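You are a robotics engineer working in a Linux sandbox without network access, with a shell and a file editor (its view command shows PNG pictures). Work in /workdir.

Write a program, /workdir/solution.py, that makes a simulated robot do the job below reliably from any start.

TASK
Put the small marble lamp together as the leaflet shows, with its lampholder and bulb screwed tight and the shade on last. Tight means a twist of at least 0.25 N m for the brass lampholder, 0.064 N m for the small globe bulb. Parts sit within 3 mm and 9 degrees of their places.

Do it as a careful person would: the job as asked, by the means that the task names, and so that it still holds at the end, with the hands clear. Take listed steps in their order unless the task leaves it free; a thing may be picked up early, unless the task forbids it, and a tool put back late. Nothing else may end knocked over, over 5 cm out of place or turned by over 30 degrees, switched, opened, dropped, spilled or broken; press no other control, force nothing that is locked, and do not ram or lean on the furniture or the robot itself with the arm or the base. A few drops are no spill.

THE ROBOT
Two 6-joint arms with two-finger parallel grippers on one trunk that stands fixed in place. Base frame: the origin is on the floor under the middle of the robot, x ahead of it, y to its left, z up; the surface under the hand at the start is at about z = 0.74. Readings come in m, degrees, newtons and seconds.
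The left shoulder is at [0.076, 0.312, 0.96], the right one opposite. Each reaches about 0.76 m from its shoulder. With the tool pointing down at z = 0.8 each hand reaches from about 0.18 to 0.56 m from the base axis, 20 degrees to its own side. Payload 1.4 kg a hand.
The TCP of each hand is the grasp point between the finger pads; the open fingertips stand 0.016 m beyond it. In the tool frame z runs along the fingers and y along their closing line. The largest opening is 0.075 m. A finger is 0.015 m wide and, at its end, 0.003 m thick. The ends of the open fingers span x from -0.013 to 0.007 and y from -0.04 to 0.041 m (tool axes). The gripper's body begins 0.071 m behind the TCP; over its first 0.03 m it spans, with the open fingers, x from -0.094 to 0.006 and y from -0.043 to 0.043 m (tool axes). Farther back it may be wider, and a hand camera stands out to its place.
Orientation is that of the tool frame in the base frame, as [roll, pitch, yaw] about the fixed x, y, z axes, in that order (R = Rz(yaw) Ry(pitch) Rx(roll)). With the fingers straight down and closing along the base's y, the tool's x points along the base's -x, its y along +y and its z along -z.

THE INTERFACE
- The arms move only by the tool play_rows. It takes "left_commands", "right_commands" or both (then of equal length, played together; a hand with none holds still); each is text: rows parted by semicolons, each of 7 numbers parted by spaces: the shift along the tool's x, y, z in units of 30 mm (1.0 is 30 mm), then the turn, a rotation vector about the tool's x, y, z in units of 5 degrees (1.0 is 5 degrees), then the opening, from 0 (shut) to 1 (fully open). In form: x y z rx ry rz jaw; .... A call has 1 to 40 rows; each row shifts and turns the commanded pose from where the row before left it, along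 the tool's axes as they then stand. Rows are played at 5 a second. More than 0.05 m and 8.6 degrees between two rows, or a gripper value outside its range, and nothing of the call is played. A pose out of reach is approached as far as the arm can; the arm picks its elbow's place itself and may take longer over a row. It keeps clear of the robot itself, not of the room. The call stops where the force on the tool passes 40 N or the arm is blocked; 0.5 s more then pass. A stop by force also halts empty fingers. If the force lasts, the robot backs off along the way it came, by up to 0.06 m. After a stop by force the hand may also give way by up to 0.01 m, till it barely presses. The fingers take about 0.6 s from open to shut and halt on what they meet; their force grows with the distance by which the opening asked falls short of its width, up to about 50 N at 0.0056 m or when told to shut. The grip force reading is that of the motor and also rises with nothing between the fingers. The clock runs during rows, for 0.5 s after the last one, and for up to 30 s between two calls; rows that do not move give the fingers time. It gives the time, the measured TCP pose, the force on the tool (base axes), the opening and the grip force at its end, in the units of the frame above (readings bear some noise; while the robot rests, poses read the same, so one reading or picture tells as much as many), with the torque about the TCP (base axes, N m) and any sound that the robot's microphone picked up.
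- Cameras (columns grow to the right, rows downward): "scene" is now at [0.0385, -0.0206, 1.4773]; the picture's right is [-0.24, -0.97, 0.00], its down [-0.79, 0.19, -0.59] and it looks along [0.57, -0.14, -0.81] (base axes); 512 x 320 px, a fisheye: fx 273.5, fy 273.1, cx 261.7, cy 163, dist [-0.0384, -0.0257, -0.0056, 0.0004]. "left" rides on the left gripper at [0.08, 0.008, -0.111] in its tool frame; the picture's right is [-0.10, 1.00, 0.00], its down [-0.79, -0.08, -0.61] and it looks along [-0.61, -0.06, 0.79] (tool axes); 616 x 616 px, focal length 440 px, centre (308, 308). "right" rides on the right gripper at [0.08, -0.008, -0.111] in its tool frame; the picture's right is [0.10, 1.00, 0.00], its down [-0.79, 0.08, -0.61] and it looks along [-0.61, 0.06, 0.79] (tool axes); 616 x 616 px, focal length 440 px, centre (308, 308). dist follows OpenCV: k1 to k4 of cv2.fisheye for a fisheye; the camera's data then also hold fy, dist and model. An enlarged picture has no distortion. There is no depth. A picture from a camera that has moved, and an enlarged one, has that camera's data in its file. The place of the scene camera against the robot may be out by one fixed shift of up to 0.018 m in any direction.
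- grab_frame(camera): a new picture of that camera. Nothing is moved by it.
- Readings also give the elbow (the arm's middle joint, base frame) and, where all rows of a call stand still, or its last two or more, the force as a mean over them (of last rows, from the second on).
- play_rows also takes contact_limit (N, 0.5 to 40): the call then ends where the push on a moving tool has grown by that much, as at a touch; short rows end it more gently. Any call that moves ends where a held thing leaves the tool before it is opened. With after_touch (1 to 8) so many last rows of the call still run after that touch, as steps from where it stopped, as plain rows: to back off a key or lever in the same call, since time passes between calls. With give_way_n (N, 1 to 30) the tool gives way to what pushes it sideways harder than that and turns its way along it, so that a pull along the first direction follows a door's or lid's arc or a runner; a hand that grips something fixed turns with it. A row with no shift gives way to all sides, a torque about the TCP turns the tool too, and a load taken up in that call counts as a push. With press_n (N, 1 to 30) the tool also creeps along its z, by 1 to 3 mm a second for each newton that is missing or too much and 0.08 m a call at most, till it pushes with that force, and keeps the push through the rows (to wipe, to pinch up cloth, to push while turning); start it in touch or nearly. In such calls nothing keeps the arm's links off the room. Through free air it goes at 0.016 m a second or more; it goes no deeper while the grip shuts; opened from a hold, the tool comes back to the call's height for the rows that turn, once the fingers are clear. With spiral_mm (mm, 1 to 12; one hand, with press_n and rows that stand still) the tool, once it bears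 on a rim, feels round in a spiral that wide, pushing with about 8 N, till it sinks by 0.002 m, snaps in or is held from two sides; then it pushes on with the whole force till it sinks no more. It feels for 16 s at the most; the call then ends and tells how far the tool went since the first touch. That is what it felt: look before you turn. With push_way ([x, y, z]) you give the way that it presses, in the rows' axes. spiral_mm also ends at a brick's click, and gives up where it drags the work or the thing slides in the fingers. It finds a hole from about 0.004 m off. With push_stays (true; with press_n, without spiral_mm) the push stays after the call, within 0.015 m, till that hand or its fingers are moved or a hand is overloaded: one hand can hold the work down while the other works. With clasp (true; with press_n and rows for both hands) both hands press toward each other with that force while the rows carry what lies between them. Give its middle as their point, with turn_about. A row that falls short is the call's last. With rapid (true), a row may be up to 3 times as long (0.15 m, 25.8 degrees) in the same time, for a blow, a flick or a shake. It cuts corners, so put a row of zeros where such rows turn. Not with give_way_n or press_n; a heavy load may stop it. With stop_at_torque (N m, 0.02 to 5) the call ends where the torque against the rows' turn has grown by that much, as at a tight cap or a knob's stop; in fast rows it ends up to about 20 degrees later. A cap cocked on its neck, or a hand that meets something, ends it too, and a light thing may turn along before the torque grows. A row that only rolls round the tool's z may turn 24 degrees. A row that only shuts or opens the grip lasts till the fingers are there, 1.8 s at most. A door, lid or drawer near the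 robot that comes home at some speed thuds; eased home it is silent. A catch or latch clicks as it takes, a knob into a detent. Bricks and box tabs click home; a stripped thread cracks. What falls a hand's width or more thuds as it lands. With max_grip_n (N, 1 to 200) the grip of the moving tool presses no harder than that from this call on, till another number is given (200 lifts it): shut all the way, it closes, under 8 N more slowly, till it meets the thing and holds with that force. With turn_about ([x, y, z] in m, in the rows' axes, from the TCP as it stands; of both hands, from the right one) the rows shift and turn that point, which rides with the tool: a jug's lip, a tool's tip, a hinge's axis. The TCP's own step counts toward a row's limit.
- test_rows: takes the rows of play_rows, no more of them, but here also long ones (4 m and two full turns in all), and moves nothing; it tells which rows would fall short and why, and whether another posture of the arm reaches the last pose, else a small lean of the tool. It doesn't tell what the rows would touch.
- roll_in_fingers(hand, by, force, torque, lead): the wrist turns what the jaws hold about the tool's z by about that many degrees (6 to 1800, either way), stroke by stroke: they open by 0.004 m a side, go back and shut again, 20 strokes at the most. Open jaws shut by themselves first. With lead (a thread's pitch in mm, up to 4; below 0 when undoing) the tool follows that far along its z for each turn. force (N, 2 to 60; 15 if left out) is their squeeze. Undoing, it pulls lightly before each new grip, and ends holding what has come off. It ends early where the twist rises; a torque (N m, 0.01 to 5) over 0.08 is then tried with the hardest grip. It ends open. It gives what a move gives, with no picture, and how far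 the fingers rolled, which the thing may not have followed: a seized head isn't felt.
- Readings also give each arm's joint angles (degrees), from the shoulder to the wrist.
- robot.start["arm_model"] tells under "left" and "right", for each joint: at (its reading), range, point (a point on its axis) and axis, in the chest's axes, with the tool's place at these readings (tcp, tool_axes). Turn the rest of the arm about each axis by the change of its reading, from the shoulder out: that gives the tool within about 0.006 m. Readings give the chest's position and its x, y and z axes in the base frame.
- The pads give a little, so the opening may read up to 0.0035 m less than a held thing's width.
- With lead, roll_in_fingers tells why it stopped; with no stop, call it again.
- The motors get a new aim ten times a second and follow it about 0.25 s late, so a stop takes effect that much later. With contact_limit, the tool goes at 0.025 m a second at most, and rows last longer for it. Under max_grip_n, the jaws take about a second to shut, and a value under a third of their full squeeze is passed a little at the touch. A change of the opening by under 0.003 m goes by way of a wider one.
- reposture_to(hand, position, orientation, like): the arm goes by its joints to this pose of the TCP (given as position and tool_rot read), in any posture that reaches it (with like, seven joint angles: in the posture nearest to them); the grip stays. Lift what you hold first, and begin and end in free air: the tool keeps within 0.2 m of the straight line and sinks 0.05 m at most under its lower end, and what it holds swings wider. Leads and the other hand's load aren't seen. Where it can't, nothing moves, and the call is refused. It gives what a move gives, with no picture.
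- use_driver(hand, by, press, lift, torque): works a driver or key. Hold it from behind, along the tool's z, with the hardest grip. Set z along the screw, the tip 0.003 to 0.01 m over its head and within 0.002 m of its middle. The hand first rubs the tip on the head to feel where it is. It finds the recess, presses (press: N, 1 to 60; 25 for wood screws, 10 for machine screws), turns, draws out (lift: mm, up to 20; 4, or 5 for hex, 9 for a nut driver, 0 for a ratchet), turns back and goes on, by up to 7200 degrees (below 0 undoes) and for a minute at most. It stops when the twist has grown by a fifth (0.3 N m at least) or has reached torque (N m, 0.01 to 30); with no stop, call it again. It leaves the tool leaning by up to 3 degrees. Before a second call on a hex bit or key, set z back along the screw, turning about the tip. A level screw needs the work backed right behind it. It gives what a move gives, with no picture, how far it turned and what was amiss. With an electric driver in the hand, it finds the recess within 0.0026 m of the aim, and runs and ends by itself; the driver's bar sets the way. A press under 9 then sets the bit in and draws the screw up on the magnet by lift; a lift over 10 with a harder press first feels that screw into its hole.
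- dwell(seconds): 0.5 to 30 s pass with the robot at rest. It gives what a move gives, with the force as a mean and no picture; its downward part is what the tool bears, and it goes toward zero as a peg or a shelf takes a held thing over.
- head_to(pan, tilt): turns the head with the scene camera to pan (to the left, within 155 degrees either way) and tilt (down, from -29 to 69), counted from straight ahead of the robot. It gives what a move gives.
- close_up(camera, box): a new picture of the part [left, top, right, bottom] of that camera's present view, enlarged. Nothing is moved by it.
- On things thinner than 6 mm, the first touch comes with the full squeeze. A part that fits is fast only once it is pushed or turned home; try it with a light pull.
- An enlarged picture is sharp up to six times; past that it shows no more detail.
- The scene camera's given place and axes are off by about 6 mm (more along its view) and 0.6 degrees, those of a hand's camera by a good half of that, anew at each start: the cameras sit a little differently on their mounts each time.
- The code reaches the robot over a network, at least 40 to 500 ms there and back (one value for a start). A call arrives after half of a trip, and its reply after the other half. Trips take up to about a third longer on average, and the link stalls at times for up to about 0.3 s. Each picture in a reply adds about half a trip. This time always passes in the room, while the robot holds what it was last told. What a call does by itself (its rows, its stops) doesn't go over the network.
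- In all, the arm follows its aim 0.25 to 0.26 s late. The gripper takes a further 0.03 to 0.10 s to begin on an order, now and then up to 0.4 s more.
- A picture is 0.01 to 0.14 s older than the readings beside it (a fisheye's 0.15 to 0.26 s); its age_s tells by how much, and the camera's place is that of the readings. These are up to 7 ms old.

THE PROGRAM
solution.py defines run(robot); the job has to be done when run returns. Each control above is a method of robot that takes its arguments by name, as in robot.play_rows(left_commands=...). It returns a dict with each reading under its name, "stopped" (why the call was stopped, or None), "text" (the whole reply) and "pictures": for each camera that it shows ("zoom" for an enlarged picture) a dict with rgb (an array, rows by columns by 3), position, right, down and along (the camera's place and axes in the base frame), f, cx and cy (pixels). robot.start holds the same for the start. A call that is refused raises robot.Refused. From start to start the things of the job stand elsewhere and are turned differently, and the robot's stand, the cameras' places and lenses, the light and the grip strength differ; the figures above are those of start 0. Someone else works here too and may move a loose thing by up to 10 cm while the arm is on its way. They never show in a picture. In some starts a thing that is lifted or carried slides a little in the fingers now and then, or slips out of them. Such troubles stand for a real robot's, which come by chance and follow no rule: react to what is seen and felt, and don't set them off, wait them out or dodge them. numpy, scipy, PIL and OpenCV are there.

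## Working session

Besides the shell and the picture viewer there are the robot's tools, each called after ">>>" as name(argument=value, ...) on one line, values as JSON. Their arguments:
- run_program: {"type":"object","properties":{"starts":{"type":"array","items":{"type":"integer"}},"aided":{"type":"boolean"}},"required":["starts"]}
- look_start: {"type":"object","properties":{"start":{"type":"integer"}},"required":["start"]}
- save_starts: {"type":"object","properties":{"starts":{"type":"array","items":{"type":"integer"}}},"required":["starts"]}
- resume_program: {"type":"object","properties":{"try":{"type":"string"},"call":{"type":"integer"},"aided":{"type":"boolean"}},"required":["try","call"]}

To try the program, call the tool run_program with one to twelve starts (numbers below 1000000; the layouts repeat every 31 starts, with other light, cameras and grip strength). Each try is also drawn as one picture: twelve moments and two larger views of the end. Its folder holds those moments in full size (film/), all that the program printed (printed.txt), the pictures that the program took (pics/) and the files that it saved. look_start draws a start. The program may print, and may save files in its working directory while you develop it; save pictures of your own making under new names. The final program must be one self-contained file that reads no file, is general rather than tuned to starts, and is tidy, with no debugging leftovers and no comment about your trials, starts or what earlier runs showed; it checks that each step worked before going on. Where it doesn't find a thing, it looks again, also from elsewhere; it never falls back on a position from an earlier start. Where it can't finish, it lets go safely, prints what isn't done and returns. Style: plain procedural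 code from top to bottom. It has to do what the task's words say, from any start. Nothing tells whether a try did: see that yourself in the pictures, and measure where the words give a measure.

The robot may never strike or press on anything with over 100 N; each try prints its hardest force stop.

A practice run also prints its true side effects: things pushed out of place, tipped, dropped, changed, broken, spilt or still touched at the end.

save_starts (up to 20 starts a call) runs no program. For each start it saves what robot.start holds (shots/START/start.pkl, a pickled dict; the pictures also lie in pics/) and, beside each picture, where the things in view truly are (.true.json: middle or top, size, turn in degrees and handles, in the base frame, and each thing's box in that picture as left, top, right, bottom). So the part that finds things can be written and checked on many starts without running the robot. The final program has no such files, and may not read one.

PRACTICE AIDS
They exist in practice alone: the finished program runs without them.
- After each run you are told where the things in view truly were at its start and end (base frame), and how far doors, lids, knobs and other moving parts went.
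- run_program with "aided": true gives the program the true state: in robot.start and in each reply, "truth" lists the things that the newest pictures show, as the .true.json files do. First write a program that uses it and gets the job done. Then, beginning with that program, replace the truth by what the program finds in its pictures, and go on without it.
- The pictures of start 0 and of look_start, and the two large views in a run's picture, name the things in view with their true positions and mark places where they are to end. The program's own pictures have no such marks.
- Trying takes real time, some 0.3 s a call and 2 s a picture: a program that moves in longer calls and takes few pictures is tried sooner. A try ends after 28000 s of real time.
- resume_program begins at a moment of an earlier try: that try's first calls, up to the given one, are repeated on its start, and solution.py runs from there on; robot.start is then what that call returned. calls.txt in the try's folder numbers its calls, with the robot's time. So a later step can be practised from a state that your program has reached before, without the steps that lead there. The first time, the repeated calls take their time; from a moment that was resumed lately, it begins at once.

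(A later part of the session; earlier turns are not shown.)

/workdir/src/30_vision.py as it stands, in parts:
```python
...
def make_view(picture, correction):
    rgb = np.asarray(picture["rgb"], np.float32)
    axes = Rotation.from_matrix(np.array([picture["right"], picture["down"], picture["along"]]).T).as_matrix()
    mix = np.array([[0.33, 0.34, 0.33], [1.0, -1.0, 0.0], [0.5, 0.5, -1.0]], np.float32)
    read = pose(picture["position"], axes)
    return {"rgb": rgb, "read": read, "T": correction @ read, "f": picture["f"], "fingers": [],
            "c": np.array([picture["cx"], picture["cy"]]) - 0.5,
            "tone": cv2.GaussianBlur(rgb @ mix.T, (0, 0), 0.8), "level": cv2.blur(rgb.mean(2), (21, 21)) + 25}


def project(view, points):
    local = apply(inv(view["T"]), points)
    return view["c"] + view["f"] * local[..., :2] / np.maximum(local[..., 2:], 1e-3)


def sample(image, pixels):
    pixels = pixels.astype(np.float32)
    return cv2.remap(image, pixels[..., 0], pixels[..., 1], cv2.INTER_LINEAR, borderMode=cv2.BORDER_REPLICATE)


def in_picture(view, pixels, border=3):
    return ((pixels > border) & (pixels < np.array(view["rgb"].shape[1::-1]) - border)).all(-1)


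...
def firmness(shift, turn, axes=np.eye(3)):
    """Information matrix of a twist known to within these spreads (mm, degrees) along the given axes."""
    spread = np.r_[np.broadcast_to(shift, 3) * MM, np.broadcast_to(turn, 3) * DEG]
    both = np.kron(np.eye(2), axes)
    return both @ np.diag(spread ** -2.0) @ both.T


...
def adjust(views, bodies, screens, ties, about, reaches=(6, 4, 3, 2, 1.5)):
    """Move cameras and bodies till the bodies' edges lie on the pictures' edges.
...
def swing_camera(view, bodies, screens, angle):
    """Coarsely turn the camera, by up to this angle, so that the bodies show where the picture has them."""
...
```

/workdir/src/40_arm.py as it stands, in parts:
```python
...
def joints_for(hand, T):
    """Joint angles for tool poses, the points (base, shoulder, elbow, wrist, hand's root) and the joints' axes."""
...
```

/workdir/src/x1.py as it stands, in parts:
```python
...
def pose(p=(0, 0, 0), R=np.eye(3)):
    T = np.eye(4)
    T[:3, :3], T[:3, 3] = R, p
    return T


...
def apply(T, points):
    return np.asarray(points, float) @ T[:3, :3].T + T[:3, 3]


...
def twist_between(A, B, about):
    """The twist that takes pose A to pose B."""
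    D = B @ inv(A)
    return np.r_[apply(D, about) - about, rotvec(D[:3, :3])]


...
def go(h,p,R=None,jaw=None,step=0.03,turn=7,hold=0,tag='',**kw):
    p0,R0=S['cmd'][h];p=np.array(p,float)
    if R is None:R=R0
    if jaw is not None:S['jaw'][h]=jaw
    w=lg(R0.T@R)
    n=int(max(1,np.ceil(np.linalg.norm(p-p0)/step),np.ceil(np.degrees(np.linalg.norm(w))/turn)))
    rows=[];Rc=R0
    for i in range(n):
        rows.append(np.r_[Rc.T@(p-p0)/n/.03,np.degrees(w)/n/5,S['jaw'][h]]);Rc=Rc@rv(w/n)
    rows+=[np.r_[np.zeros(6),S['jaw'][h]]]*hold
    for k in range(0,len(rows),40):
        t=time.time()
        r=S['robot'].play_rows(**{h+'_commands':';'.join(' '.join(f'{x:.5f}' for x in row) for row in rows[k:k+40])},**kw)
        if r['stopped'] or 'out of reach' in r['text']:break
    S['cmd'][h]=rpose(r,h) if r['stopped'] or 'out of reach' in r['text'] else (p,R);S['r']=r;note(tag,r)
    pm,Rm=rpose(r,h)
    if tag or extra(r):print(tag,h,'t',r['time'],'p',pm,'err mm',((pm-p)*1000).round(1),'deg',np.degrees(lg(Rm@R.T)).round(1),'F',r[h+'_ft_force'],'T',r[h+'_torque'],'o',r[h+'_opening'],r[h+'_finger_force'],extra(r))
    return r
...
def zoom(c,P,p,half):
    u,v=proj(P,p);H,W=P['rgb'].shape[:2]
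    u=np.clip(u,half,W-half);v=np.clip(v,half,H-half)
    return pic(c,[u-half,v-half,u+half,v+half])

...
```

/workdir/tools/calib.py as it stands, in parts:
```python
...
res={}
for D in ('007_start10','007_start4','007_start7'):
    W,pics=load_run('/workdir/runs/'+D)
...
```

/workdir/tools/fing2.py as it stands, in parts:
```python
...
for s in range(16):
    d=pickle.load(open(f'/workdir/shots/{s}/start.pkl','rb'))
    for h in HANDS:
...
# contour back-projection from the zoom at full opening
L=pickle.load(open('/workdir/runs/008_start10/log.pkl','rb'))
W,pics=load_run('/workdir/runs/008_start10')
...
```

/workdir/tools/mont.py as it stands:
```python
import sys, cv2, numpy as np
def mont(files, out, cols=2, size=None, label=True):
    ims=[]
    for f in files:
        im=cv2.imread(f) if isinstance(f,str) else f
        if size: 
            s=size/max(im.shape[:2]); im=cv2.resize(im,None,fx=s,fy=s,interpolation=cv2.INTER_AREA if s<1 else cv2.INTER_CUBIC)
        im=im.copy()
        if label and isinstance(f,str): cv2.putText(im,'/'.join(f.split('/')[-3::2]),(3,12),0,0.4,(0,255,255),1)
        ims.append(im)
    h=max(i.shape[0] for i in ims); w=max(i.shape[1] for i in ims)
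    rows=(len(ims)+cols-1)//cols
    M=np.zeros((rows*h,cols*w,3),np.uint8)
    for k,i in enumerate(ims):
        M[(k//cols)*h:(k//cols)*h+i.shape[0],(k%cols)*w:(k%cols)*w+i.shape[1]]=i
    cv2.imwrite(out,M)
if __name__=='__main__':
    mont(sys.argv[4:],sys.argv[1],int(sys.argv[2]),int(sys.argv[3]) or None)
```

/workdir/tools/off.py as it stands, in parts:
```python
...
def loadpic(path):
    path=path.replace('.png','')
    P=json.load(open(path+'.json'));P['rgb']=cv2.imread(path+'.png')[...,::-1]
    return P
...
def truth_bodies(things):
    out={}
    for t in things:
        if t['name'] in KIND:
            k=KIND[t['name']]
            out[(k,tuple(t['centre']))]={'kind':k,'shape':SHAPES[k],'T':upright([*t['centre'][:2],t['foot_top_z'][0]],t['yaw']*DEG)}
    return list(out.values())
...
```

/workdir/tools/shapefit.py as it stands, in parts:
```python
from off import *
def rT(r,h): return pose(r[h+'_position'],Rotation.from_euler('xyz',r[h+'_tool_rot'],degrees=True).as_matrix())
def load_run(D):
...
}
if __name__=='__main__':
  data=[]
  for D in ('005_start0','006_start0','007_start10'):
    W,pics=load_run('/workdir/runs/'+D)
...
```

View /workdir/v/a.png

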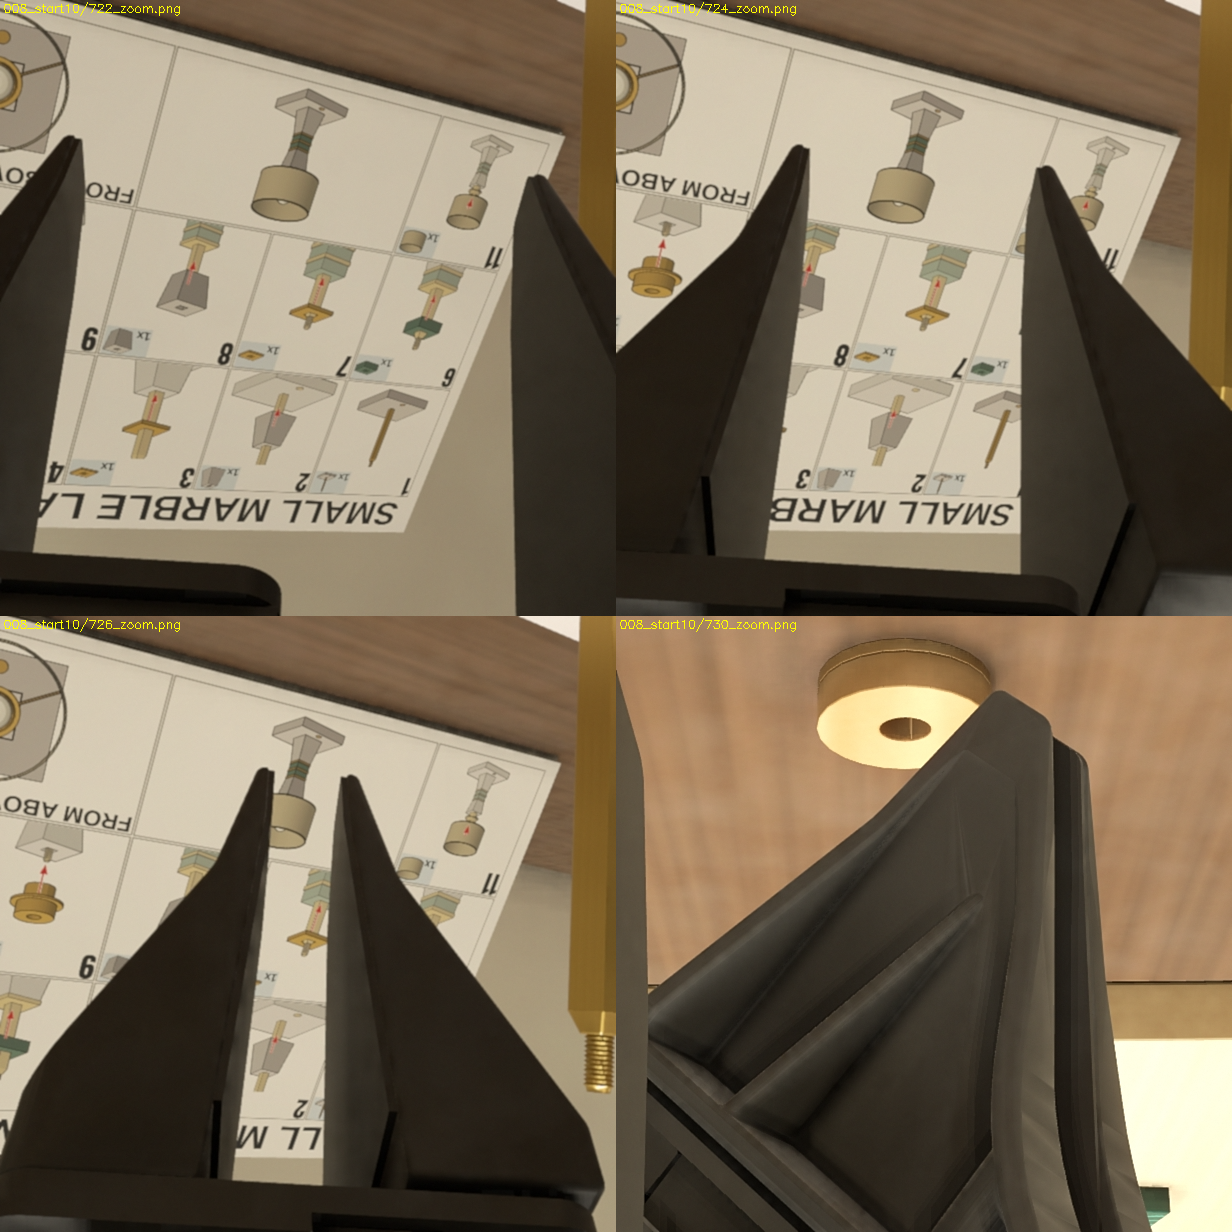

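>>> run_program(starts=[8,9,10,11,12,13,14,15], aided=true)

```text
start 8: the program ran to its end; ended at 13 s after 9 calls; force stops 0; side effects: none; picture: runs/011_start8/film.png
truly, at the start (base frame, m): tall marble taper middle [0.329, 0.054, 0.77], turned -63.0 degrees; brass band middle [0.54, 0.315, 0.757], turned -90.0 degrees; brass band middle [0.54, 0.175, 0.757], turned -90.0 degrees; green marble block middle [0.45, 0.119, 0.747], turned -141.0 degrees; green marble block middle [0.317, 0.16, 0.747], turned 4.0 degrees; flared marble block middle [0.489, -0.159, 0.765], turned 68.0 degrees; small linen lampshade middle [0.474, -0.317, 0.785], turned 40.0 degrees; brass lampholder middle [0.314, -0.201, 0.759], turned 89.0 degrees; marble lamp foot middle [0.455, -0.03, 0.835], turned -90.0 degrees
truly, at the end (base frame, m): tall marble taper middle [0.329, 0.054, 0.77], turned -63.0 degrees; brass band middle [0.54, 0.315, 0.757], turned -90.0 degrees; brass band middle [0.54, 0.245, 0.757], turned -90.0 degrees; brass band middle [0.54, 0.175, 0.757], turned -90.0 degrees; green marble block middle [0.45, 0.119, 0.747], turned -141.0 degrees; green marble block middle [0.317, 0.16, 0.747], turned 4.0 degrees; flared marble block middle [0.489, -0.159, 0.765], turned 68.0 degrees; small linen lampshade middle [0.474, -0.317, 0.785], turned 40.0 degrees; brass lampholder middle [0.314, -0.201, 0.759], turned 89.0 degrees; small globe bulb middle [0.286, -0.413, 0.772], turned 170.0 degrees

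start 9: the program ran to its end; ended at 9 s after 9 calls; force stops 0; side effects: none; picture: runs/011_start9/film.png
truly, at the start (base frame, m): tall marble taper middle [0.345, 0.124, 0.77], turned -117.0 degrees; brass band middle [0.54, 0.315, 0.757], turned -90.0 degrees; brass band middle [0.54, 0.245, 0.757], turned -90.0 degrees; brass band middle [0.54, 0.175, 0.757], turned -90.0 degrees; green marble block middle [0.455, 0.266, 0.747], turned -163.0 degrees; green marble block middle [0.395, 0.402, 0.747], turned -165.0 degrees; flared marble block middle [0.342, 0.034, 0.765], turned 6.0 degrees; small linen lampshade middle [0.588, -0.354, 0.785], turned -151.0 degrees; brass lampholder middle [0.319, -0.074, 0.759], turned -84.0 degrees; small globe bulb middle [0.343, -0.29, 0.772], turned -163.0 degrees; marble lamp foot middle [0.455, -0.03, 0.835], turned -90.0 degrees
truly, at the end (base frame, m): tall marble taper middle [0.345, 0.124, 0.77], turned -117.0 degrees; brass band middle [0.54, 0.315, 0.757], turned -90.0 degrees; brass band middle [0.54, 0.245, 0.757], turned -90.0 degrees; brass band middle [0.54, 0.175, 0.757], turned -90.0 degrees; green marble block middle [0.455, 0.266, 0.747], turned -163.0 degrees; green marble block middle [0.395, 0.402, 0.747], turned -165.0 degrees; flared marble block middle [0.342, 0.034, 0.765], turned 6.0 degrees; small linen lampshade middle [0.588, -0.354, 0.785], turned -151.0 degrees; brass lampholder middle [0.319, -0.074, 0.759], turned -84.0 degrees; small globe bulb middle [0.343, -0.29, 0.772], turned -163.0 degrees

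start 10: the program ran to its end; ended at 9 s after 9 calls; force stops 0; side effects: none; picture: runs/011_start10/film.png
truly, at the start (base frame, m): tall marble taper middle [0.264, 0.313, 0.77], turned -133.0 degrees; brass band middle [0.49, 0.315, 0.757], turned -90.0 degrees; brass band middle [0.49, 0.245, 0.757], turned -90.0 degrees; brass band middle [0.49, 0.175, 0.757], turned -90.0 degrees; green marble block middle [0.387, 0.22, 0.747], turned -102.0 degrees; green marble block middle [0.284, 0.229, 0.747], turned 97.0 degrees; flared marble block middle [0.273, 0.017, 0.765], turned 124.0 degrees; small linen lampshade middle [0.567, -0.385, 0.785], turned -165.0 degrees; brass lampholder middle [0.329, -0.188, 0.759], turned 41.0 degrees; small globe bulb middle [0.262, -0.102, 0.772], turned 48.0 degrees; marble lamp foot middle [0.405, -0.03, 0.835], turned -90.0 degrees
truly, at the end (base frame, m): tall marble taper middle [0.264, 0.313, 0.77], turned -133.0 degrees; brass band middle [0.49, 0.315, 0.757], turned -90.0 degrees; brass band middle [0.49, 0.245, 0.757], turned -90.0 degrees; brass band middle [0.49, 0.175, 0.757], turned -90.0 degrees; green marble block middle [0.387, 0.22, 0.747], turned -102.0 degrees; green marble block middle [0.284, 0.229, 0.747], turned 97.0 degrees; flared marble block middle [0.273, 0.017, 0.765], turned 124.0 degrees; small linen lampshade middle [0.567, -0.385, 0.785], turned -165.0 degrees; brass lampholder middle [0.329, -0.188, 0.759], turned 41.0 degrees; small globe bulb middle [0.262, -0.102, 0.772], turned 48.0 degrees

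start 11: the program ran to its end; ended at 9 s after 9 calls; force stops 0; side effects: none; picture: runs/011_start11/film.png
truly, at the start (base frame, m): tall marble taper middle [0.278, -0.011, 0.77], turned -151.0 degrees; brass band middle [0.49, 0.265, 0.757], turned -90.0 degrees; brass band middle [0.49, 0.195, 0.757], turned -90.0 degrees; brass band middle [0.49, 0.125, 0.757], turned -90.0 degrees; green marble block middle [0.517, 0.012, 0.747], turned -166.0 degrees; green marble block middle [0.247, 0.143, 0.747], turned 159.0 degrees; flared marble block middle [0.364, 0.058, 0.765], turned -8.0 degrees; small linen lampshade middle [0.531, -0.497, 0.785], turned 91.0 degrees; brass lampholder middle [0.255, -0.219, 0.759], turned -101.0 degrees; small globe bulb middle [0.496, -0.212, 0.772], turned -25.0 degrees; marble lamp foot middle [0.405, -0.08, 0.835], turned -90.0 degrees
truly, at the end (base frame, m): tall marble taper middle [0.278, -0.011, 0.77], turned -151.0 degrees; brass band middle [0.49, 0.265, 0.757], turned -90.0 degrees; brass band middle [0.49, 0.195, 0.757], turned -90.0 degrees; brass band middle [0.49, 0.125, 0.757], turned -90.0 degrees; green marble block middle [0.517, 0.012, 0.747], turned -166.0 degrees; green marble block middle [0.247, 0.143, 0.747], turned 159.0 degrees; flared marble block middle [0.364, 0.058, 0.765], turned -8.0 degrees; small linen lampshade middle [0.531, -0.497, 0.785], turned 91.0 degrees; brass lampholder middle [0.255, -0.219, 0.759], turned -101.0 degrees; small globe bulb middle [0.496, -0.212, 0.772], turned -25.0 degrees

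start 12: the program ran to its end; ended at 9 s after 9 calls; force stops 0; side effects: none; picture: runs/011_start12/film.png
truly, at the start (base frame, m): tall marble taper middle [0.256, 0.083, 0.77], turned -83.0 degrees; brass band middle [0.49, 0.265, 0.757], turned -90.0 degrees; brass band middle [0.49, 0.195, 0.757], turned -90.0 degrees; brass band middle [0.49, 0.125, 0.757], turned -90.0 degrees; green marble block middle [0.35, 0.353, 0.747], turned -151.0 degrees; green marble block middle [0.275, -0.015, 0.747], turned -143.0 degrees; flared marble block middle [0.592, -0.049, 0.765], turned -91.0 degrees; small linen lampshade middle [0.503, -0.418, 0.785], turned 44.0 degrees; brass lampholder middle [0.559, -0.152, 0.759], turned -43.0 degrees; small globe bulb middle [0.356, -0.336, 0.772], turned 99.0 degrees; marble lamp foot middle [0.405, -0.08, 0.835], turned -90.0 degrees
truly, at the end (base frame, m): tall marble taper middle [0.256, 0.083, 0.77], turned -83.0 degrees; brass band middle [0.49, 0.265, 0.757], turned -90.0 degrees; brass band middle [0.49, 0.195, 0.757], turned -90.0 degrees; brass band middle [0.49, 0.125, 0.757], turned -90.0 degrees; green marble block middle [0.35, 0.353, 0.747], turned -151.0 degrees; green marble block middle [0.275, -0.015, 0.747], turned -143.0 degrees; flared marble block middle [0.592, -0.049, 0.765], turned -91.0 degrees; small linen lampshade middle [0.503, -0.418, 0.785], turned 44.0 degrees; brass lampholder middle [0.559, -0.152, 0.759], turned -43.0 degrees; small globe bulb middle [0.356, -0.336, 0.772], turned 99.0 degrees

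start 13: the program ran to its end; ended at 9 s after 9 calls; force stops 0; side effects: none; picture: runs/011_start13/film.png
truly, at the start (base frame, m): tall marble taper middle [0.609, -0.007, 0.77], turned -150.0 degrees; brass band middle [0.54, 0.315, 0.757], turned -90.0 degrees; brass band middle [0.54, 0.245, 0.757], turned -90.0 degrees; brass band middle [0.54, 0.175, 0.757], turned -90.0 degrees; green marble block middle [0.284, 0.158, 0.747], turned -2.0 degrees; green marble block middle [0.357, 0.355, 0.747], turned 179.0 degrees; flared marble block middle [0.413, -0.268, 0.765], turned -94.0 degrees; small linen lampshade middle [0.549, -0.297, 0.785], turned -86.0 degrees; brass lampholder middle [0.314, 0.047, 0.759], turned -127.0 degrees; small globe bulb middle [0.556, -0.171, 0.772], turned 69.0 degrees
truly, at the end (base frame, m): tall marble taper middle [0.609, -0.007, 0.77], turned -150.0 degrees; brass band middle [0.54, 0.315, 0.757], turned -90.0 degrees; brass band middle [0.54, 0.245, 0.757], turned -90.0 degrees; brass band middle [0.54, 0.175, 0.757], turned -90.0 degrees; green marble block middle [0.284, 0.158, 0.747], turned -2.0 degrees; green marble block middle [0.357, 0.355, 0.747], turned 179.0 degrees; flared marble block middle [0.413, -0.268, 0.765], turned -94.0 degrees; small linen lampshade middle [0.549, -0.297, 0.785], turned -86.0 degrees; brass lampholder middle [0.314, 0.047, 0.759], turned -127.0 degrees; small globe bulb middle [0.556, -0.171, 0.772], turned 69.0 degrees

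start 14: the program ran to its end; ended at 10 s after 9 calls; force stops 0; side effects: none; picture: runs/011_start14/film.png
truly, at the start (base frame, m): tall marble taper middle [0.357, 0.012, 0.77], turned 121.0 degrees; brass band middle [0.44, 0.215, 0.757], turned -90.0 degrees; brass band middle [0.44, 0.145, 0.757], turned -90.0 degrees; brass band middle [0.44, 0.075, 0.757], turned -90.0 degrees; green marble block middle [0.39, 0.316, 0.747], turned -39.0 degrees; green marble block middle [0.274, 0.116, 0.747], turned 88.0 degrees; flared marble block middle [0.47, -0.084, 0.765], turned 58.0 degrees; small linen lampshade middle [0.29, -0.342, 0.785], turned -107.0 degrees; brass lampholder middle [0.21, -0.183, 0.759], turned 132.0 degrees; small globe bulb middle [0.471, -0.468, 0.772], turned 138.0 degrees; marble lamp foot middle [0.355, -0.13, 0.835], turned -90.0 degrees; leaflet middle [0.656, 0.006, 0.873], turned -81.0 degrees
truly, at the end (base frame, m): tall marble taper middle [0.357, 0.012, 0.77], turned 121.0 degrees; brass band middle [0.44, 0.215, 0.757], turned -90.0 degrees; brass band middle [0.44, 0.145, 0.757], turned -90.0 degrees; brass band middle [0.44, 0.075, 0.757], turned -90.0 degrees; green marble block middle [0.39, 0.316, 0.747], turned -39.0 degrees; green marble block middle [0.274, 0.116, 0.747], turned 88.0 degrees; flared marble block middle [0.47, -0.084, 0.765], turned 58.0 degrees; small linen lampshade middle [0.29, -0.342, 0.785], turned -107.0 degrees; brass lampholder middle [0.21, -0.183, 0.759], turned 132.0 degrees; small globe bulb middle [0.471, -0.468, 0.772], turned 138.0 degrees; model shelf middle [0.305, 0.855, 0.757], turned 0.0 degrees; model end panel middle [0.43, 0.838, 0.782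], turned -180.0 degrees

start 15: the program ran to its end; ended at 12 s after 9 calls; force stops 0; side effects: none; picture: runs/011_start15/film.png
truly, at the start (base frame, m): tall marble taper middle [0.389, 0.455, 0.77], turned -42.0 degrees; brass band middle [0.44, 0.315, 0.757], turned -90.0 degrees; brass band middle [0.44, 0.245, 0.757], turned -90.0 degrees; brass band middle [0.44, 0.175, 0.757], turned -90.0 degrees; green marble block middle [0.306, 0.228, 0.747], turned -160.0 degrees; green marble block middle [0.511, 0.063, 0.747], turned -115.0 degrees; flared marble block middle [0.221, -0.028, 0.765], turned 107.0 degrees; small linen lampshade middle [0.464, -0.434, 0.785], turned 100.0 degrees; brass lampholder middle [0.21, -0.223, 0.759], turned 4.0 degrees; small globe bulb middle [0.386, -0.162, 0.772], turned 179.0 degrees; marble lamp foot middle [0.355, -0.03, 0.835], turned -90.0 degrees; leaflet middle [0.681, -0.084, 0.873], turned -83.0 degrees
truly, at the end (base frame, m): tall marble taper middle [0.389, 0.455, 0.77], turned -42.0 degrees; brass band middle [0.44, 0.315, 0.757], turned -90.0 degrees; brass band middle [0.44, 0.245, 0.757], turned -90.0 degrees; brass band middle [0.44, 0.175, 0.757], turned -90.0 degrees; green marble block middle [0.306, 0.228, 0.747], turned -160.0 degrees; green marble block middle [0.511, 0.063, 0.747], turned -115.0 degrees; flared marble block middle [0.221, -0.028, 0.765], turned 107.0 degrees; small linen lampshade middle [0.464, -0.434, 0.785], turned 100.0 degrees; brass lampholder middle [0.21, -0.223, 0.759], turned 4.0 degrees; small globe bulb middle [0.386, -0.162, 0.772], turned 179.0 degrees
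```

```bash
cd /workdir && ls runs/010_start1/pics && python3 tools/mont.py v/a.png 3 512 $(for s in 1 2 3; do ls runs/010_start$s/pics/*zoom.png | head -3; done) && python3 tools/mont.py v/b.png 6 240 $(for s in 0 1 2 3 4 5; do ls runs/010_start$s/pics/*zoom.png | tail -2; done)
```

```text
000_left.json
000_left.png
000_right.json
000_right.png
000_scene.json
000_scene.png
005_scene.json
005_scene.png
006_zoom.json
006_zoom.png
007_zoom.json
007_zoom.png
008_zoom.json
008_zoom.png
009_zoom.json
009_zoom.png
010_zoom.json
010_zoom.png
```

View /workdir/v/a.png

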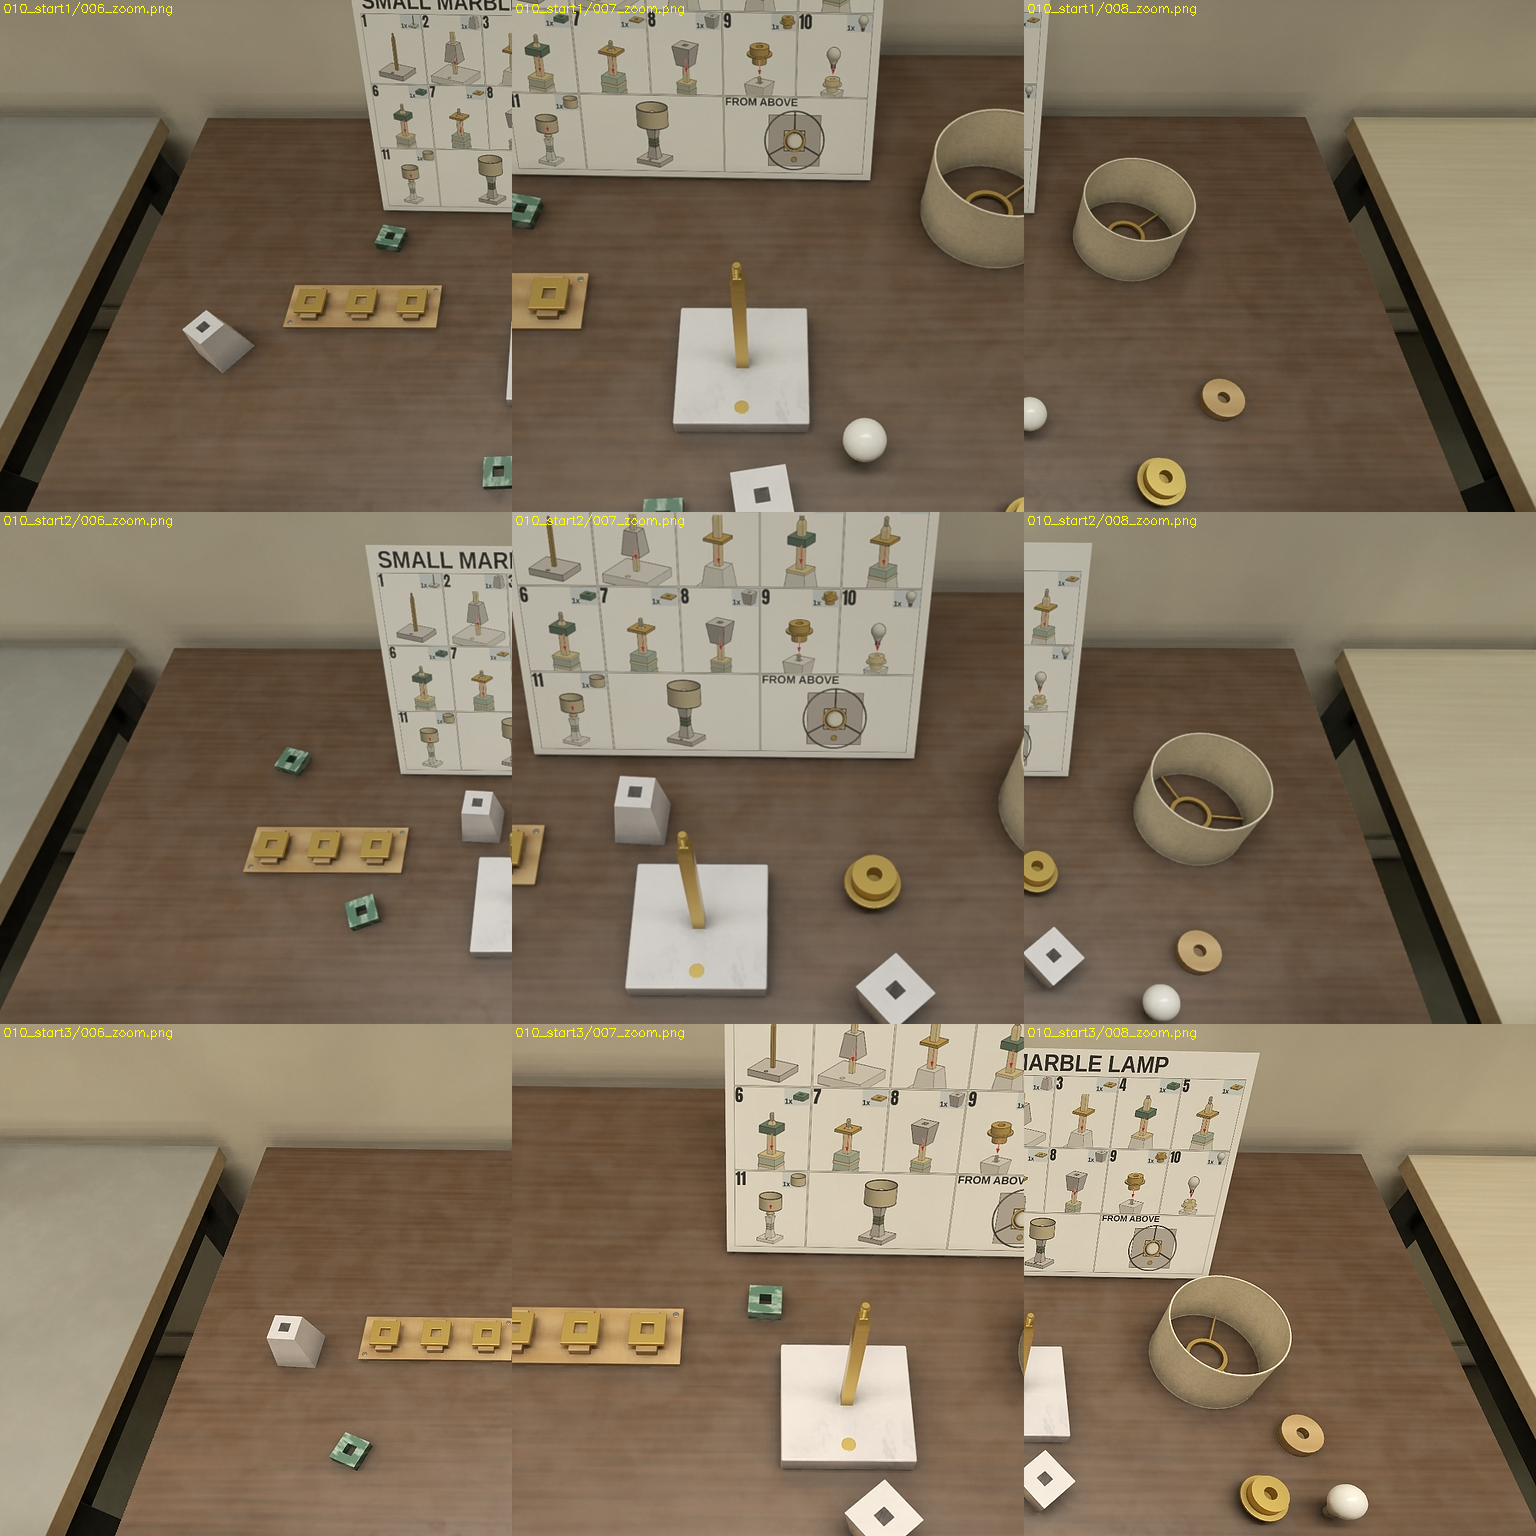

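View /workdir/v/b.png

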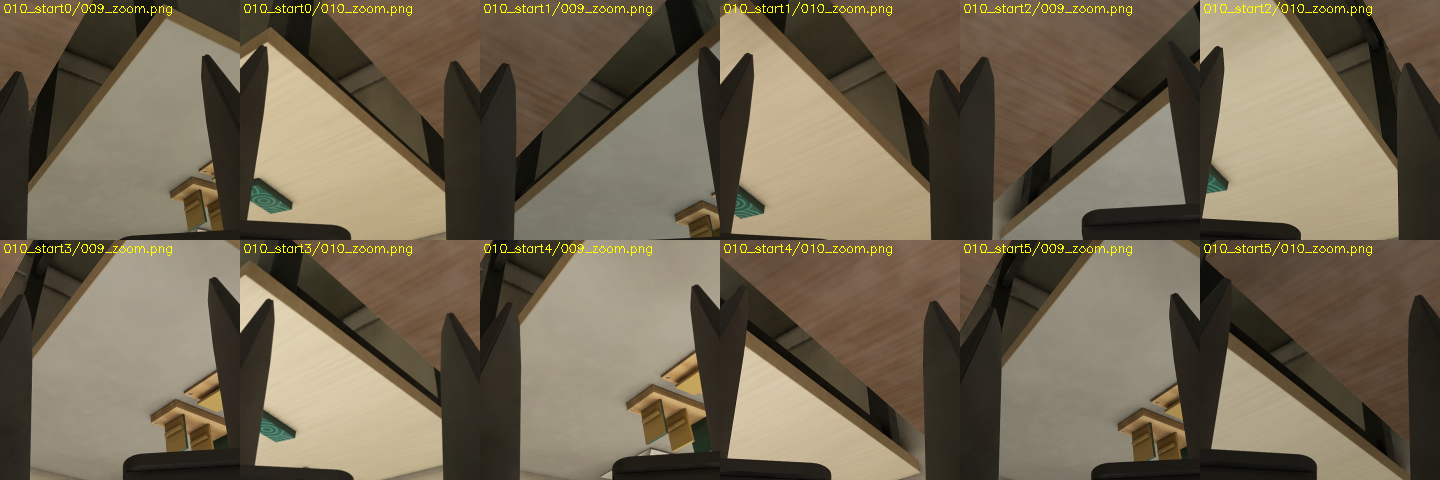

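```bash
cd /workdir && cat > tools/surv.py <<'E'
from off import *
def load_survey(s):
    D=f'/workdir/runs/{"010" if s<8 else "011"}_start{s}'
    L=pickle.load(open(D+'/log.pkl','rb'))
    th=[t for _,r,_ in L for t in r.get('truth',[])]
    for f in glob.glob(f'/workdir/shots/{s}/pics/*.true.json'): th+=json.load(open(f))['things']
    return [loadpic(f) for f in sorted(glob.glob(D+'/pics/*zoom.png'))[:3]],truth_bodies(th),th
if __name__=='__main__':
  res={}
  ims=[]
  for s in range(16):
    P,W,th=load_survey(s);V=[make_view(p,np.eye(4)) for p in P]
    swing_camera(V[1],W,[],3*DEG)
    for v in V:v['T']=V[1]['T']
    adjust(V,W,[],[(V[0],None,V[0]['T'],firmness(20,1))]+[(v,V[0],v['T'],firmness(.01,.001)) for v in V[1:]],np.array([.4,0,.74]),(10,8,6,4,3,2))
    g=np.array([[x,y,.74] for x in np.arange(.25,.6,.01) for y in np.arange(-.4,.4,.01)])
    def cols(p): return np.concatenate([sample(v['rgb'],project(v,p)[None])[0][in_picture(v,project(v,p))] for v in V])
    def lab(c): c=np.log(c+4);return np.c_[c[:,1],c[:,0]-c[:,1],c[:,1]-c[:,2]]
    t=np.median(lab(cols(g)),0);print(s,t.round(2),(twist_between(V[0]['read'],V[0]['T'],np.array([.4,0,.74]))/np.repeat([MM,DEG],3)).round(1))
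    res.setdefault('table',[]).append(lab(cols(g))-t)
    for b in W:
        for v in V:
            m=np.zeros((512,512),np.uint8)
            for pc in b['shape'][:1 if b['kind']=='foot' else None]:
                if pc['hides']: cv2.fillConvexPoly(m,cv2.convexHull(project(v,apply(b['T'],pc['points'])).round().astype(np.int32)),1)
            res.setdefault(b['kind'],[]).append(lab(v['rgb'][cv2.erode(m,np.ones((3,3)))>0])-t)
    ims.append(np.hstack([cv2.resize(p['rgb'][...,::-1],(128,128),interpolation=cv2.INTER_AREA) for p in P]))
  for k,v in res.items(): print(k,np.percentile(np.concatenate(v),[10,30,50,70,90],axis=0).T.round(2).tolist())
  mont(ims,'/workdir/v/a.png',4)
  print([(p['f'],p['cx'],p['cy'],p['position']) for p in P])
E
cd tools && python3 surv.py
```

```text
0 [4.48 0.21 0.27] [-0.4 -2.2  2.3  0.3 -0.5  0.5]
1 [4.48 0.19 0.23] [  5.1 -11.2  -7.2  -0.   -0.6   0.1]
2 [4.54 0.18 0.2 ] [ 6.  -0.2 -7.5 -0.   0.4  0.4]
3 [4.69 0.21 0.25] [13.7 -7.6  2.6 -0.9 -0.6  0.1]
4 [4.59 0.19 0.24] [ -1.    7.3 -17.8   0.3   0.5  -0.3]
5 [4.52 0.15 0.19] [16.4 -4.2 -3.4  0.  -0.5  0.2]
6 [4.54 0.22 0.25] [ 9.3  6.6 -7.2  0.1  0.3 -0.4]
7 [4.71 0.11 0.19] [  4.5 -28.2 -10.7  -0.9   0.3  -0.3]
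8 [4.56 0.18 0.23] [ -4.8  -9.1 -16.8  -0.2   0.7  -0.1]
9 [4.58 0.19 0.24] [13.   3.3  7.6  0.1 -0.1  0. ]
10 [4.64 0.23 0.25] [-8.9  0.4  1.2  0.2 -0.1  0.2]
11 [4.58 0.25 0.25] [ -4.9   7.2 -14.8  -0.5   0.9  -0.2]
12 [4.62 0.21 0.24] [ -6.8 -10.7 -12.7   0.1   0.2  -0.4]
13 [4.55 0.14 0.18] [ -1.9   6.6 -18.8   0.1   0.6   0.1]
14 [4.43 0.21 0.23] [ 6.3 -8.9  1.9 -0.  -0.4 -0.2]
15 [4.48 0.2  0.25] [-6.3 -7.5 -3.7  0.5 -0.5 -0.9]
table [[-0.16, -0.07, 0.0, 0.09, 0.46], [-0.1, -0.02, 0.0, 0.02, 0.04], [-0.08, -0.03, 0.0, 0.03, 0.08]]
taper [[0.16, 0.32, 0.38, 0.74, 0.82], [-0.17, -0.15, -0.13, -0.12, -0.11], [-0.19, -0.17, -0.14, -0.13, -0.12]]
band [[0.11, 0.36, 0.4, 0.42, 0.47], [-0.02, -0.01, -0.0, 0.01, 0.05], [0.29, 0.41, 0.44, 0.46, 0.51]]
green [[-0.65, 0.13, 0.34, 0.44, 0.62], [-0.46, -0.42, -0.36, -0.32, -0.25], [-0.09, -0.06, -0.04, -0.02, 0.07]]
flared [[-0.1, 0.77, 0.79, 0.81, 0.84], [-0.17, -0.16, -0.16, -0.15, -0.06], [-0.19, -0.19, -0.18, -0.17, -0.07]]
shade [[0.04, 0.19, 0.26, 0.32, 0.37], [-0.09, -0.08, -0.07, -0.07, -0.06], [0.01, 0.03, 0.04, 0.05, 0.07]]
holder [[-0.08, 0.38, 0.54, 0.65, 0.74], [-0.06, -0.05, -0.04, -0.01, 0.13], [0.3, 0.35, 0.38, 0.44, 0.83]]
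bulb [[0.32, 0.68, 0.77, 0.82, 0.87], [-0.18, -0.17, -0.16, -0.15, -0.1], [-0.17, -0.16, -0.14, -0.13, -0.07]]
foot [[0.36, 0.75, 0.77, 0.79, 0.82], [-0.17, -0.17, -0.16, -0.16, -0.09], [-0.2, -0.19, -0.18, -0.18, -0.11]]
[(606.2, 582.7, 331.2, [0.0325, 0.0, 1.4688]), (797.7, 261.7, 333.4, [0.0325, 0.0, 1.4688]), (617.4, -64.5, 331.6, [0.0325, 0.0, 1.4688])]
```

View /workdir/v/a.png

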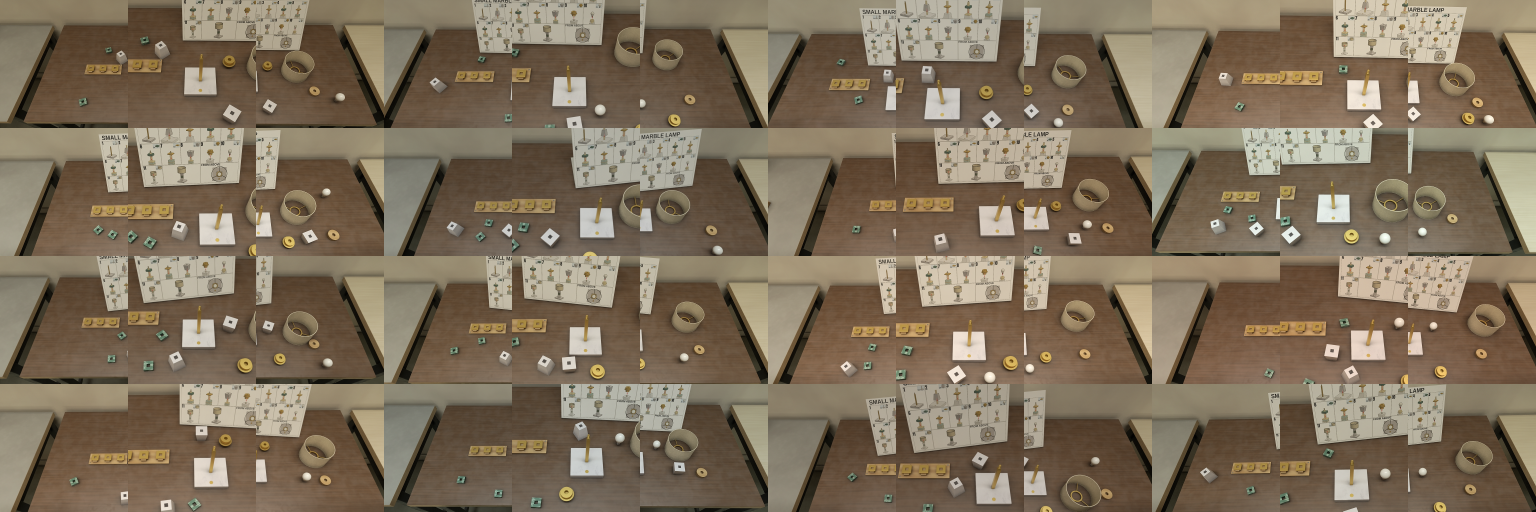

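```bash
cd /workdir/tools && cat > t4.py <<'E'
from shapefit import *
for D in ('007_start10','007_start4','007_start7'):
    L=pickle.load(open(f'/workdir/runs/{D}/log.pkl','rb'))
    s=int(D.split('start')[1]);st=pickle.load(open(f'/workdir/shots/{s}/start.pkl','rb'))
    for h in HANDS:
        A=[];y=[];last=None;dq=[];qs=[]
        T0=rT(st,h)
        for tag,r,c in L:
            if h+'_position' not in r: continue
            C=pose(*c[h])
            if 'out of reach' in r['text'] and last is not None and not np.allclose(C,last): print('reset');break
            if last is not None and np.allclose(C,last): continue
            last=C;M=rT(r,h)
            y.append(twist_between(C,M,C[:3,3])/np.repeat([MM,DEG],3))
            dq.append((joints_for(h,M)[0]-joints_for(h,C)[0])/DEG);qs.append(joints_for(h,C)[0]/DEG)
        y=np.array(y);dq=np.array(dq);qs=np.array(qs);sg=np.sign(np.diff(qs,axis=0))
        print(D,h,st[h+'_tool_rot'],len(y),y.mean(0).round(2),y.std(0).round(2))
        print('   dq mean',dq.mean(0).round(2),'fric',(-(dq[1:]-dq.mean(0))*sg).mean(0).round(2))
E
python3 t4.py; grep -v "^ " ../runs/009_start10/printed.txt | head -20 | cut -c1-200; python3 -c "
import pickle
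L=pickle.load(open('/workdir/runs/008_start10/self.pkl','rb'))
seen=set()
for p,R,t in L:
    k=t[:25]+str(len(t)//60)
    if k not in seen and len(seen)<5: seen.add(k);print(t)
L=pickle.load(open('/workdir/runs/009_start10/log.pkl','rb'));print(L[3][1]['text'])
"
```

```text
007_start10 left [-179.6, -0.2, -179.9] 91 [ 0.53  0.69 -0.32  0.06 -0.1   0.03] [1.13 0.87 1.67 0.21 0.22 0.15]
   dq mean [ 0.13 -0.08  0.2  -0.16  0.04  0.13] fric [0.07 0.18 0.25 0.19 0.09 0.08]
007_start10 right [179.8, 0.3, 180.0] 86 [ 0.86  0.23 -0.01 -0.05  0.03 -0.1 ] [0.98 1.03 1.44 0.2  0.21 0.22]
   dq mean [-0.07  0.16 -0.16  0.   -0.02  0.03] fric [0.11 0.21 0.16 0.12 0.1  0.12]
007_start4 left [179.5, -0.2, 179.9] 91 [ 0.19  0.3  -0.21  0.06 -0.03  0.01] [0.99 0.87 1.81 0.21 0.18 0.17]
   dq mean [ 0.04 -0.08  0.17 -0.11  0.04  0.05] fric [0.09 0.17 0.26 0.18 0.1  0.12]
007_start4 right [179.7, -0.1, -179.9] 86 [ 0.69  0.03 -0.38 -0.06  0.05 -0.21] [1.03 1.07 1.3  0.2  0.21 0.18]
   dq mean [-0.11  0.15 -0.01 -0.12 -0.04  0.09] fric [0.13 0.17 0.21 0.14 0.14 0.13]
007_start7 left [-179.9, -0.3, -179.9] 91 [ 0.31  0.04 -0.18  0.03 -0.04  0.07] [0.92 0.9  1.5  0.18 0.21 0.17]
   dq mean [-0.   -0.01  0.09 -0.13  0.08 -0.06] fric [0.08 0.2  0.24 0.15 0.07 0.1 ]
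reset
007_start7 right [179.9, -0.2, -179.9] 80 [ 0.53 -0.6  -0.49 -0.06 -0.08 -0.2 ] [0.83 1.   1.63 0.22 0.2  0.2 ]
   dq mean [-0.06 -0.04  0.21 -0.22 -0.15  0.07] fric [0.07 0.22 0.23 0.09 0.11 0.1 ]
d right t 11.0 p [ 0.3998 -0.0292  0.8733] err mm [-0.2  0.8  3.3] deg [-0.1 -0.1 -0.2] F [0.7, 1.3, 1.2] 
d right t 11.8 p [ 0.4    -0.0285  0.8679] err mm [0.  1.5 2.9] deg [-0.1 -0.1 -0.2] F [-0.3, -0.6, 0.8] 
d right t 12.6 p [ 0.4005 -0.0289  0.8628] err mm [0.5 1.1 2.8] deg [-0.1 -0.2 -0.3] F [-0.6, 0.6, 1.2] 
d right t 13.4 p [ 0.4    -0.0289  0.8579] err mm [0.  1.1 2.9] deg [-0.1 -0.1 -0.2] F [-0.8, 0.4, 2.0] 
d right t 14.2 p [ 0.4007 -0.0288  0.8518] err mm [0.7 1.2 1.8] deg [-0.1 -0.1 -0.2] F [1.9, 3.3, -0.3] 
d right t 15.0 p [ 0.4    -0.0287  0.8476] err mm [0.  1.3 2.6] deg [-0.1 -0.1 -0.2] F [0.6, 0.0, 0.8] 
d right t 15.8 p [ 0.3999 -0.0284  0.8439] err mm [-0.1  1.6  3.9] deg [-0.  -0.2 -0.1] F [-0.3, 0.1, 0.9] 
d right t 16.6 p [ 0.4014 -0.0281  0.8435] err mm [1.4 1.9 8.5] deg [ 0.3 -0.6 -0.2] F [-4.0, -1.9, 3.8] 
d right t 17.4 p [ 0.4021 -0.0283  0.8432] err mm [ 2.1  1.7 13.2] deg [ 0.2 -1.3 -0.5] F [-5.0, -1.9, 5.7] 
d right t 23.3 p [ 0.3987 -0.0297  0.8722] err mm [-1.3  0.3  2.2] deg [ 0.1 -0.1  0.1] F [-0.5, -1.2, 0.7] 
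d right t 24.1 p [ 0.3991 -0.0288  0.8668] err mm [-0.9  1.2  1.8] deg [0. 0. 0.] F [-1.1, -1.1, 1.3] 
d right t 24.9 p [ 0.4001 -0.0288  0.8621] err mm [0.1 1.2 2.1] deg [ 0.2 -0.2 -0.1] F [-1.3, 0.7, 0.7] 
d right t 25.7 p [ 0.4    -0.029   0.8575] err mm [0.  1.  2.5] deg [ 0.1 -0.1 -0. ] F [0.6, 0.0, 1.3] 
d right t 26.5 p [ 0.4    -0.0292  0.8525] err mm [0.  0.8 2.5] deg [ 0.1 -0.1 -0. ] F [-0.9, -1.2, -0.7] 
d right t 27.2 p [ 0.3999 -0.029   0.8475] err mm [-0.1  1.   2.5] deg [ 0.1 -0.1 -0. ] F [-0.6, 0.9, 0.4] 
d right t 28.1 p [ 0.4    -0.0289  0.8433] err mm [0.  1.1 3.3] deg [ 0.2 -0.2 -0.1] F [-1.1, -0.3, -0.3] 
d right t 28.9 p [ 0.4002 -0.0286  0.8383] err mm [0.2 1.4 3.3] deg [ 0.1 -0.2 -0.1] F [-0.8, 0.3, -0.2] 
d right t 29.6 p [ 0.4009 -0.0296  0.8327] err mm [0.9 0.4 2.7] deg [ 0.1 -0.1 -0.1] F [-0.6, -0.9, 1.2] 
d right t 30.4 p [ 0.4011 -0.0294  0.8277] err mm [1.1 0.6 2.7] deg [ 0.2 -0.2 -0.1] F [-1.3, 0.0, 0.0] 
d right t 31.2 p [ 0.4009 -0.0292  0.8247] err mm [0.9 0.8 4.7] deg [ 0.3 -0.4 -0.1] F [-1.8, -1.5, 2.7] 
every row is in reach
right hand would fall short: row 1 (row 1: the arm would meet the robot's body; short by 0.035 m and 1.0 degrees; no clear posture reaches the last pose from here)
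right hand would fall short: row 1 (row 1: the arm would meet the robot's body; short by 0.038 m and 5.0 degrees; no clear posture reaches the last pose from here; it does with the tool turned by [-4.0, 28.0, -9.0] degrees about the base axes)
time: 9.0
left_position: [0.4056, 0.1201, 0.9225]
left_tool_rot: [179.5, 50.2, 89.7]
left_ft_force: [0.2, 0.0, 0.2]
left_torque: [0.03, 0.02, -0.02]
left_opening: 0.0749
left_finger_force: 0.1
left_joint angles: [13.1, 16.5, 0.0, 105.6, 42.4, 41.6, -70.0]
left_elbow: [0.1519, 0.2771, 1.2126]
right_position: [0.3985, -0.031, 0.9605]
right_tool_rot: [-179.5, 44.9, -179.9]
right_ft_force: [-2.5, -3.3, -0.1]
right_torque: [-0.01, 0.03, -0.06]
right_opening: 0.0389
right_finger_force: 0.1
right_joint angles: [46.9, 13.3, 0.0, 101.0, 31.8, 121.3, 37.2]
right_elbow: [0.1153, -0.2412, 1.2178]
right joints allow a turn about the tool's z of: [80.0, -160.0]
chest position: [-0.0001, 0.0001, 0.9598]
chest axes: [[1.0, 0.0, 0.0], [0.0, 1.0, 0.0], [0.0, 0.0, 1.0]]
head pan, tilt: [-0.1, 60.0]
```

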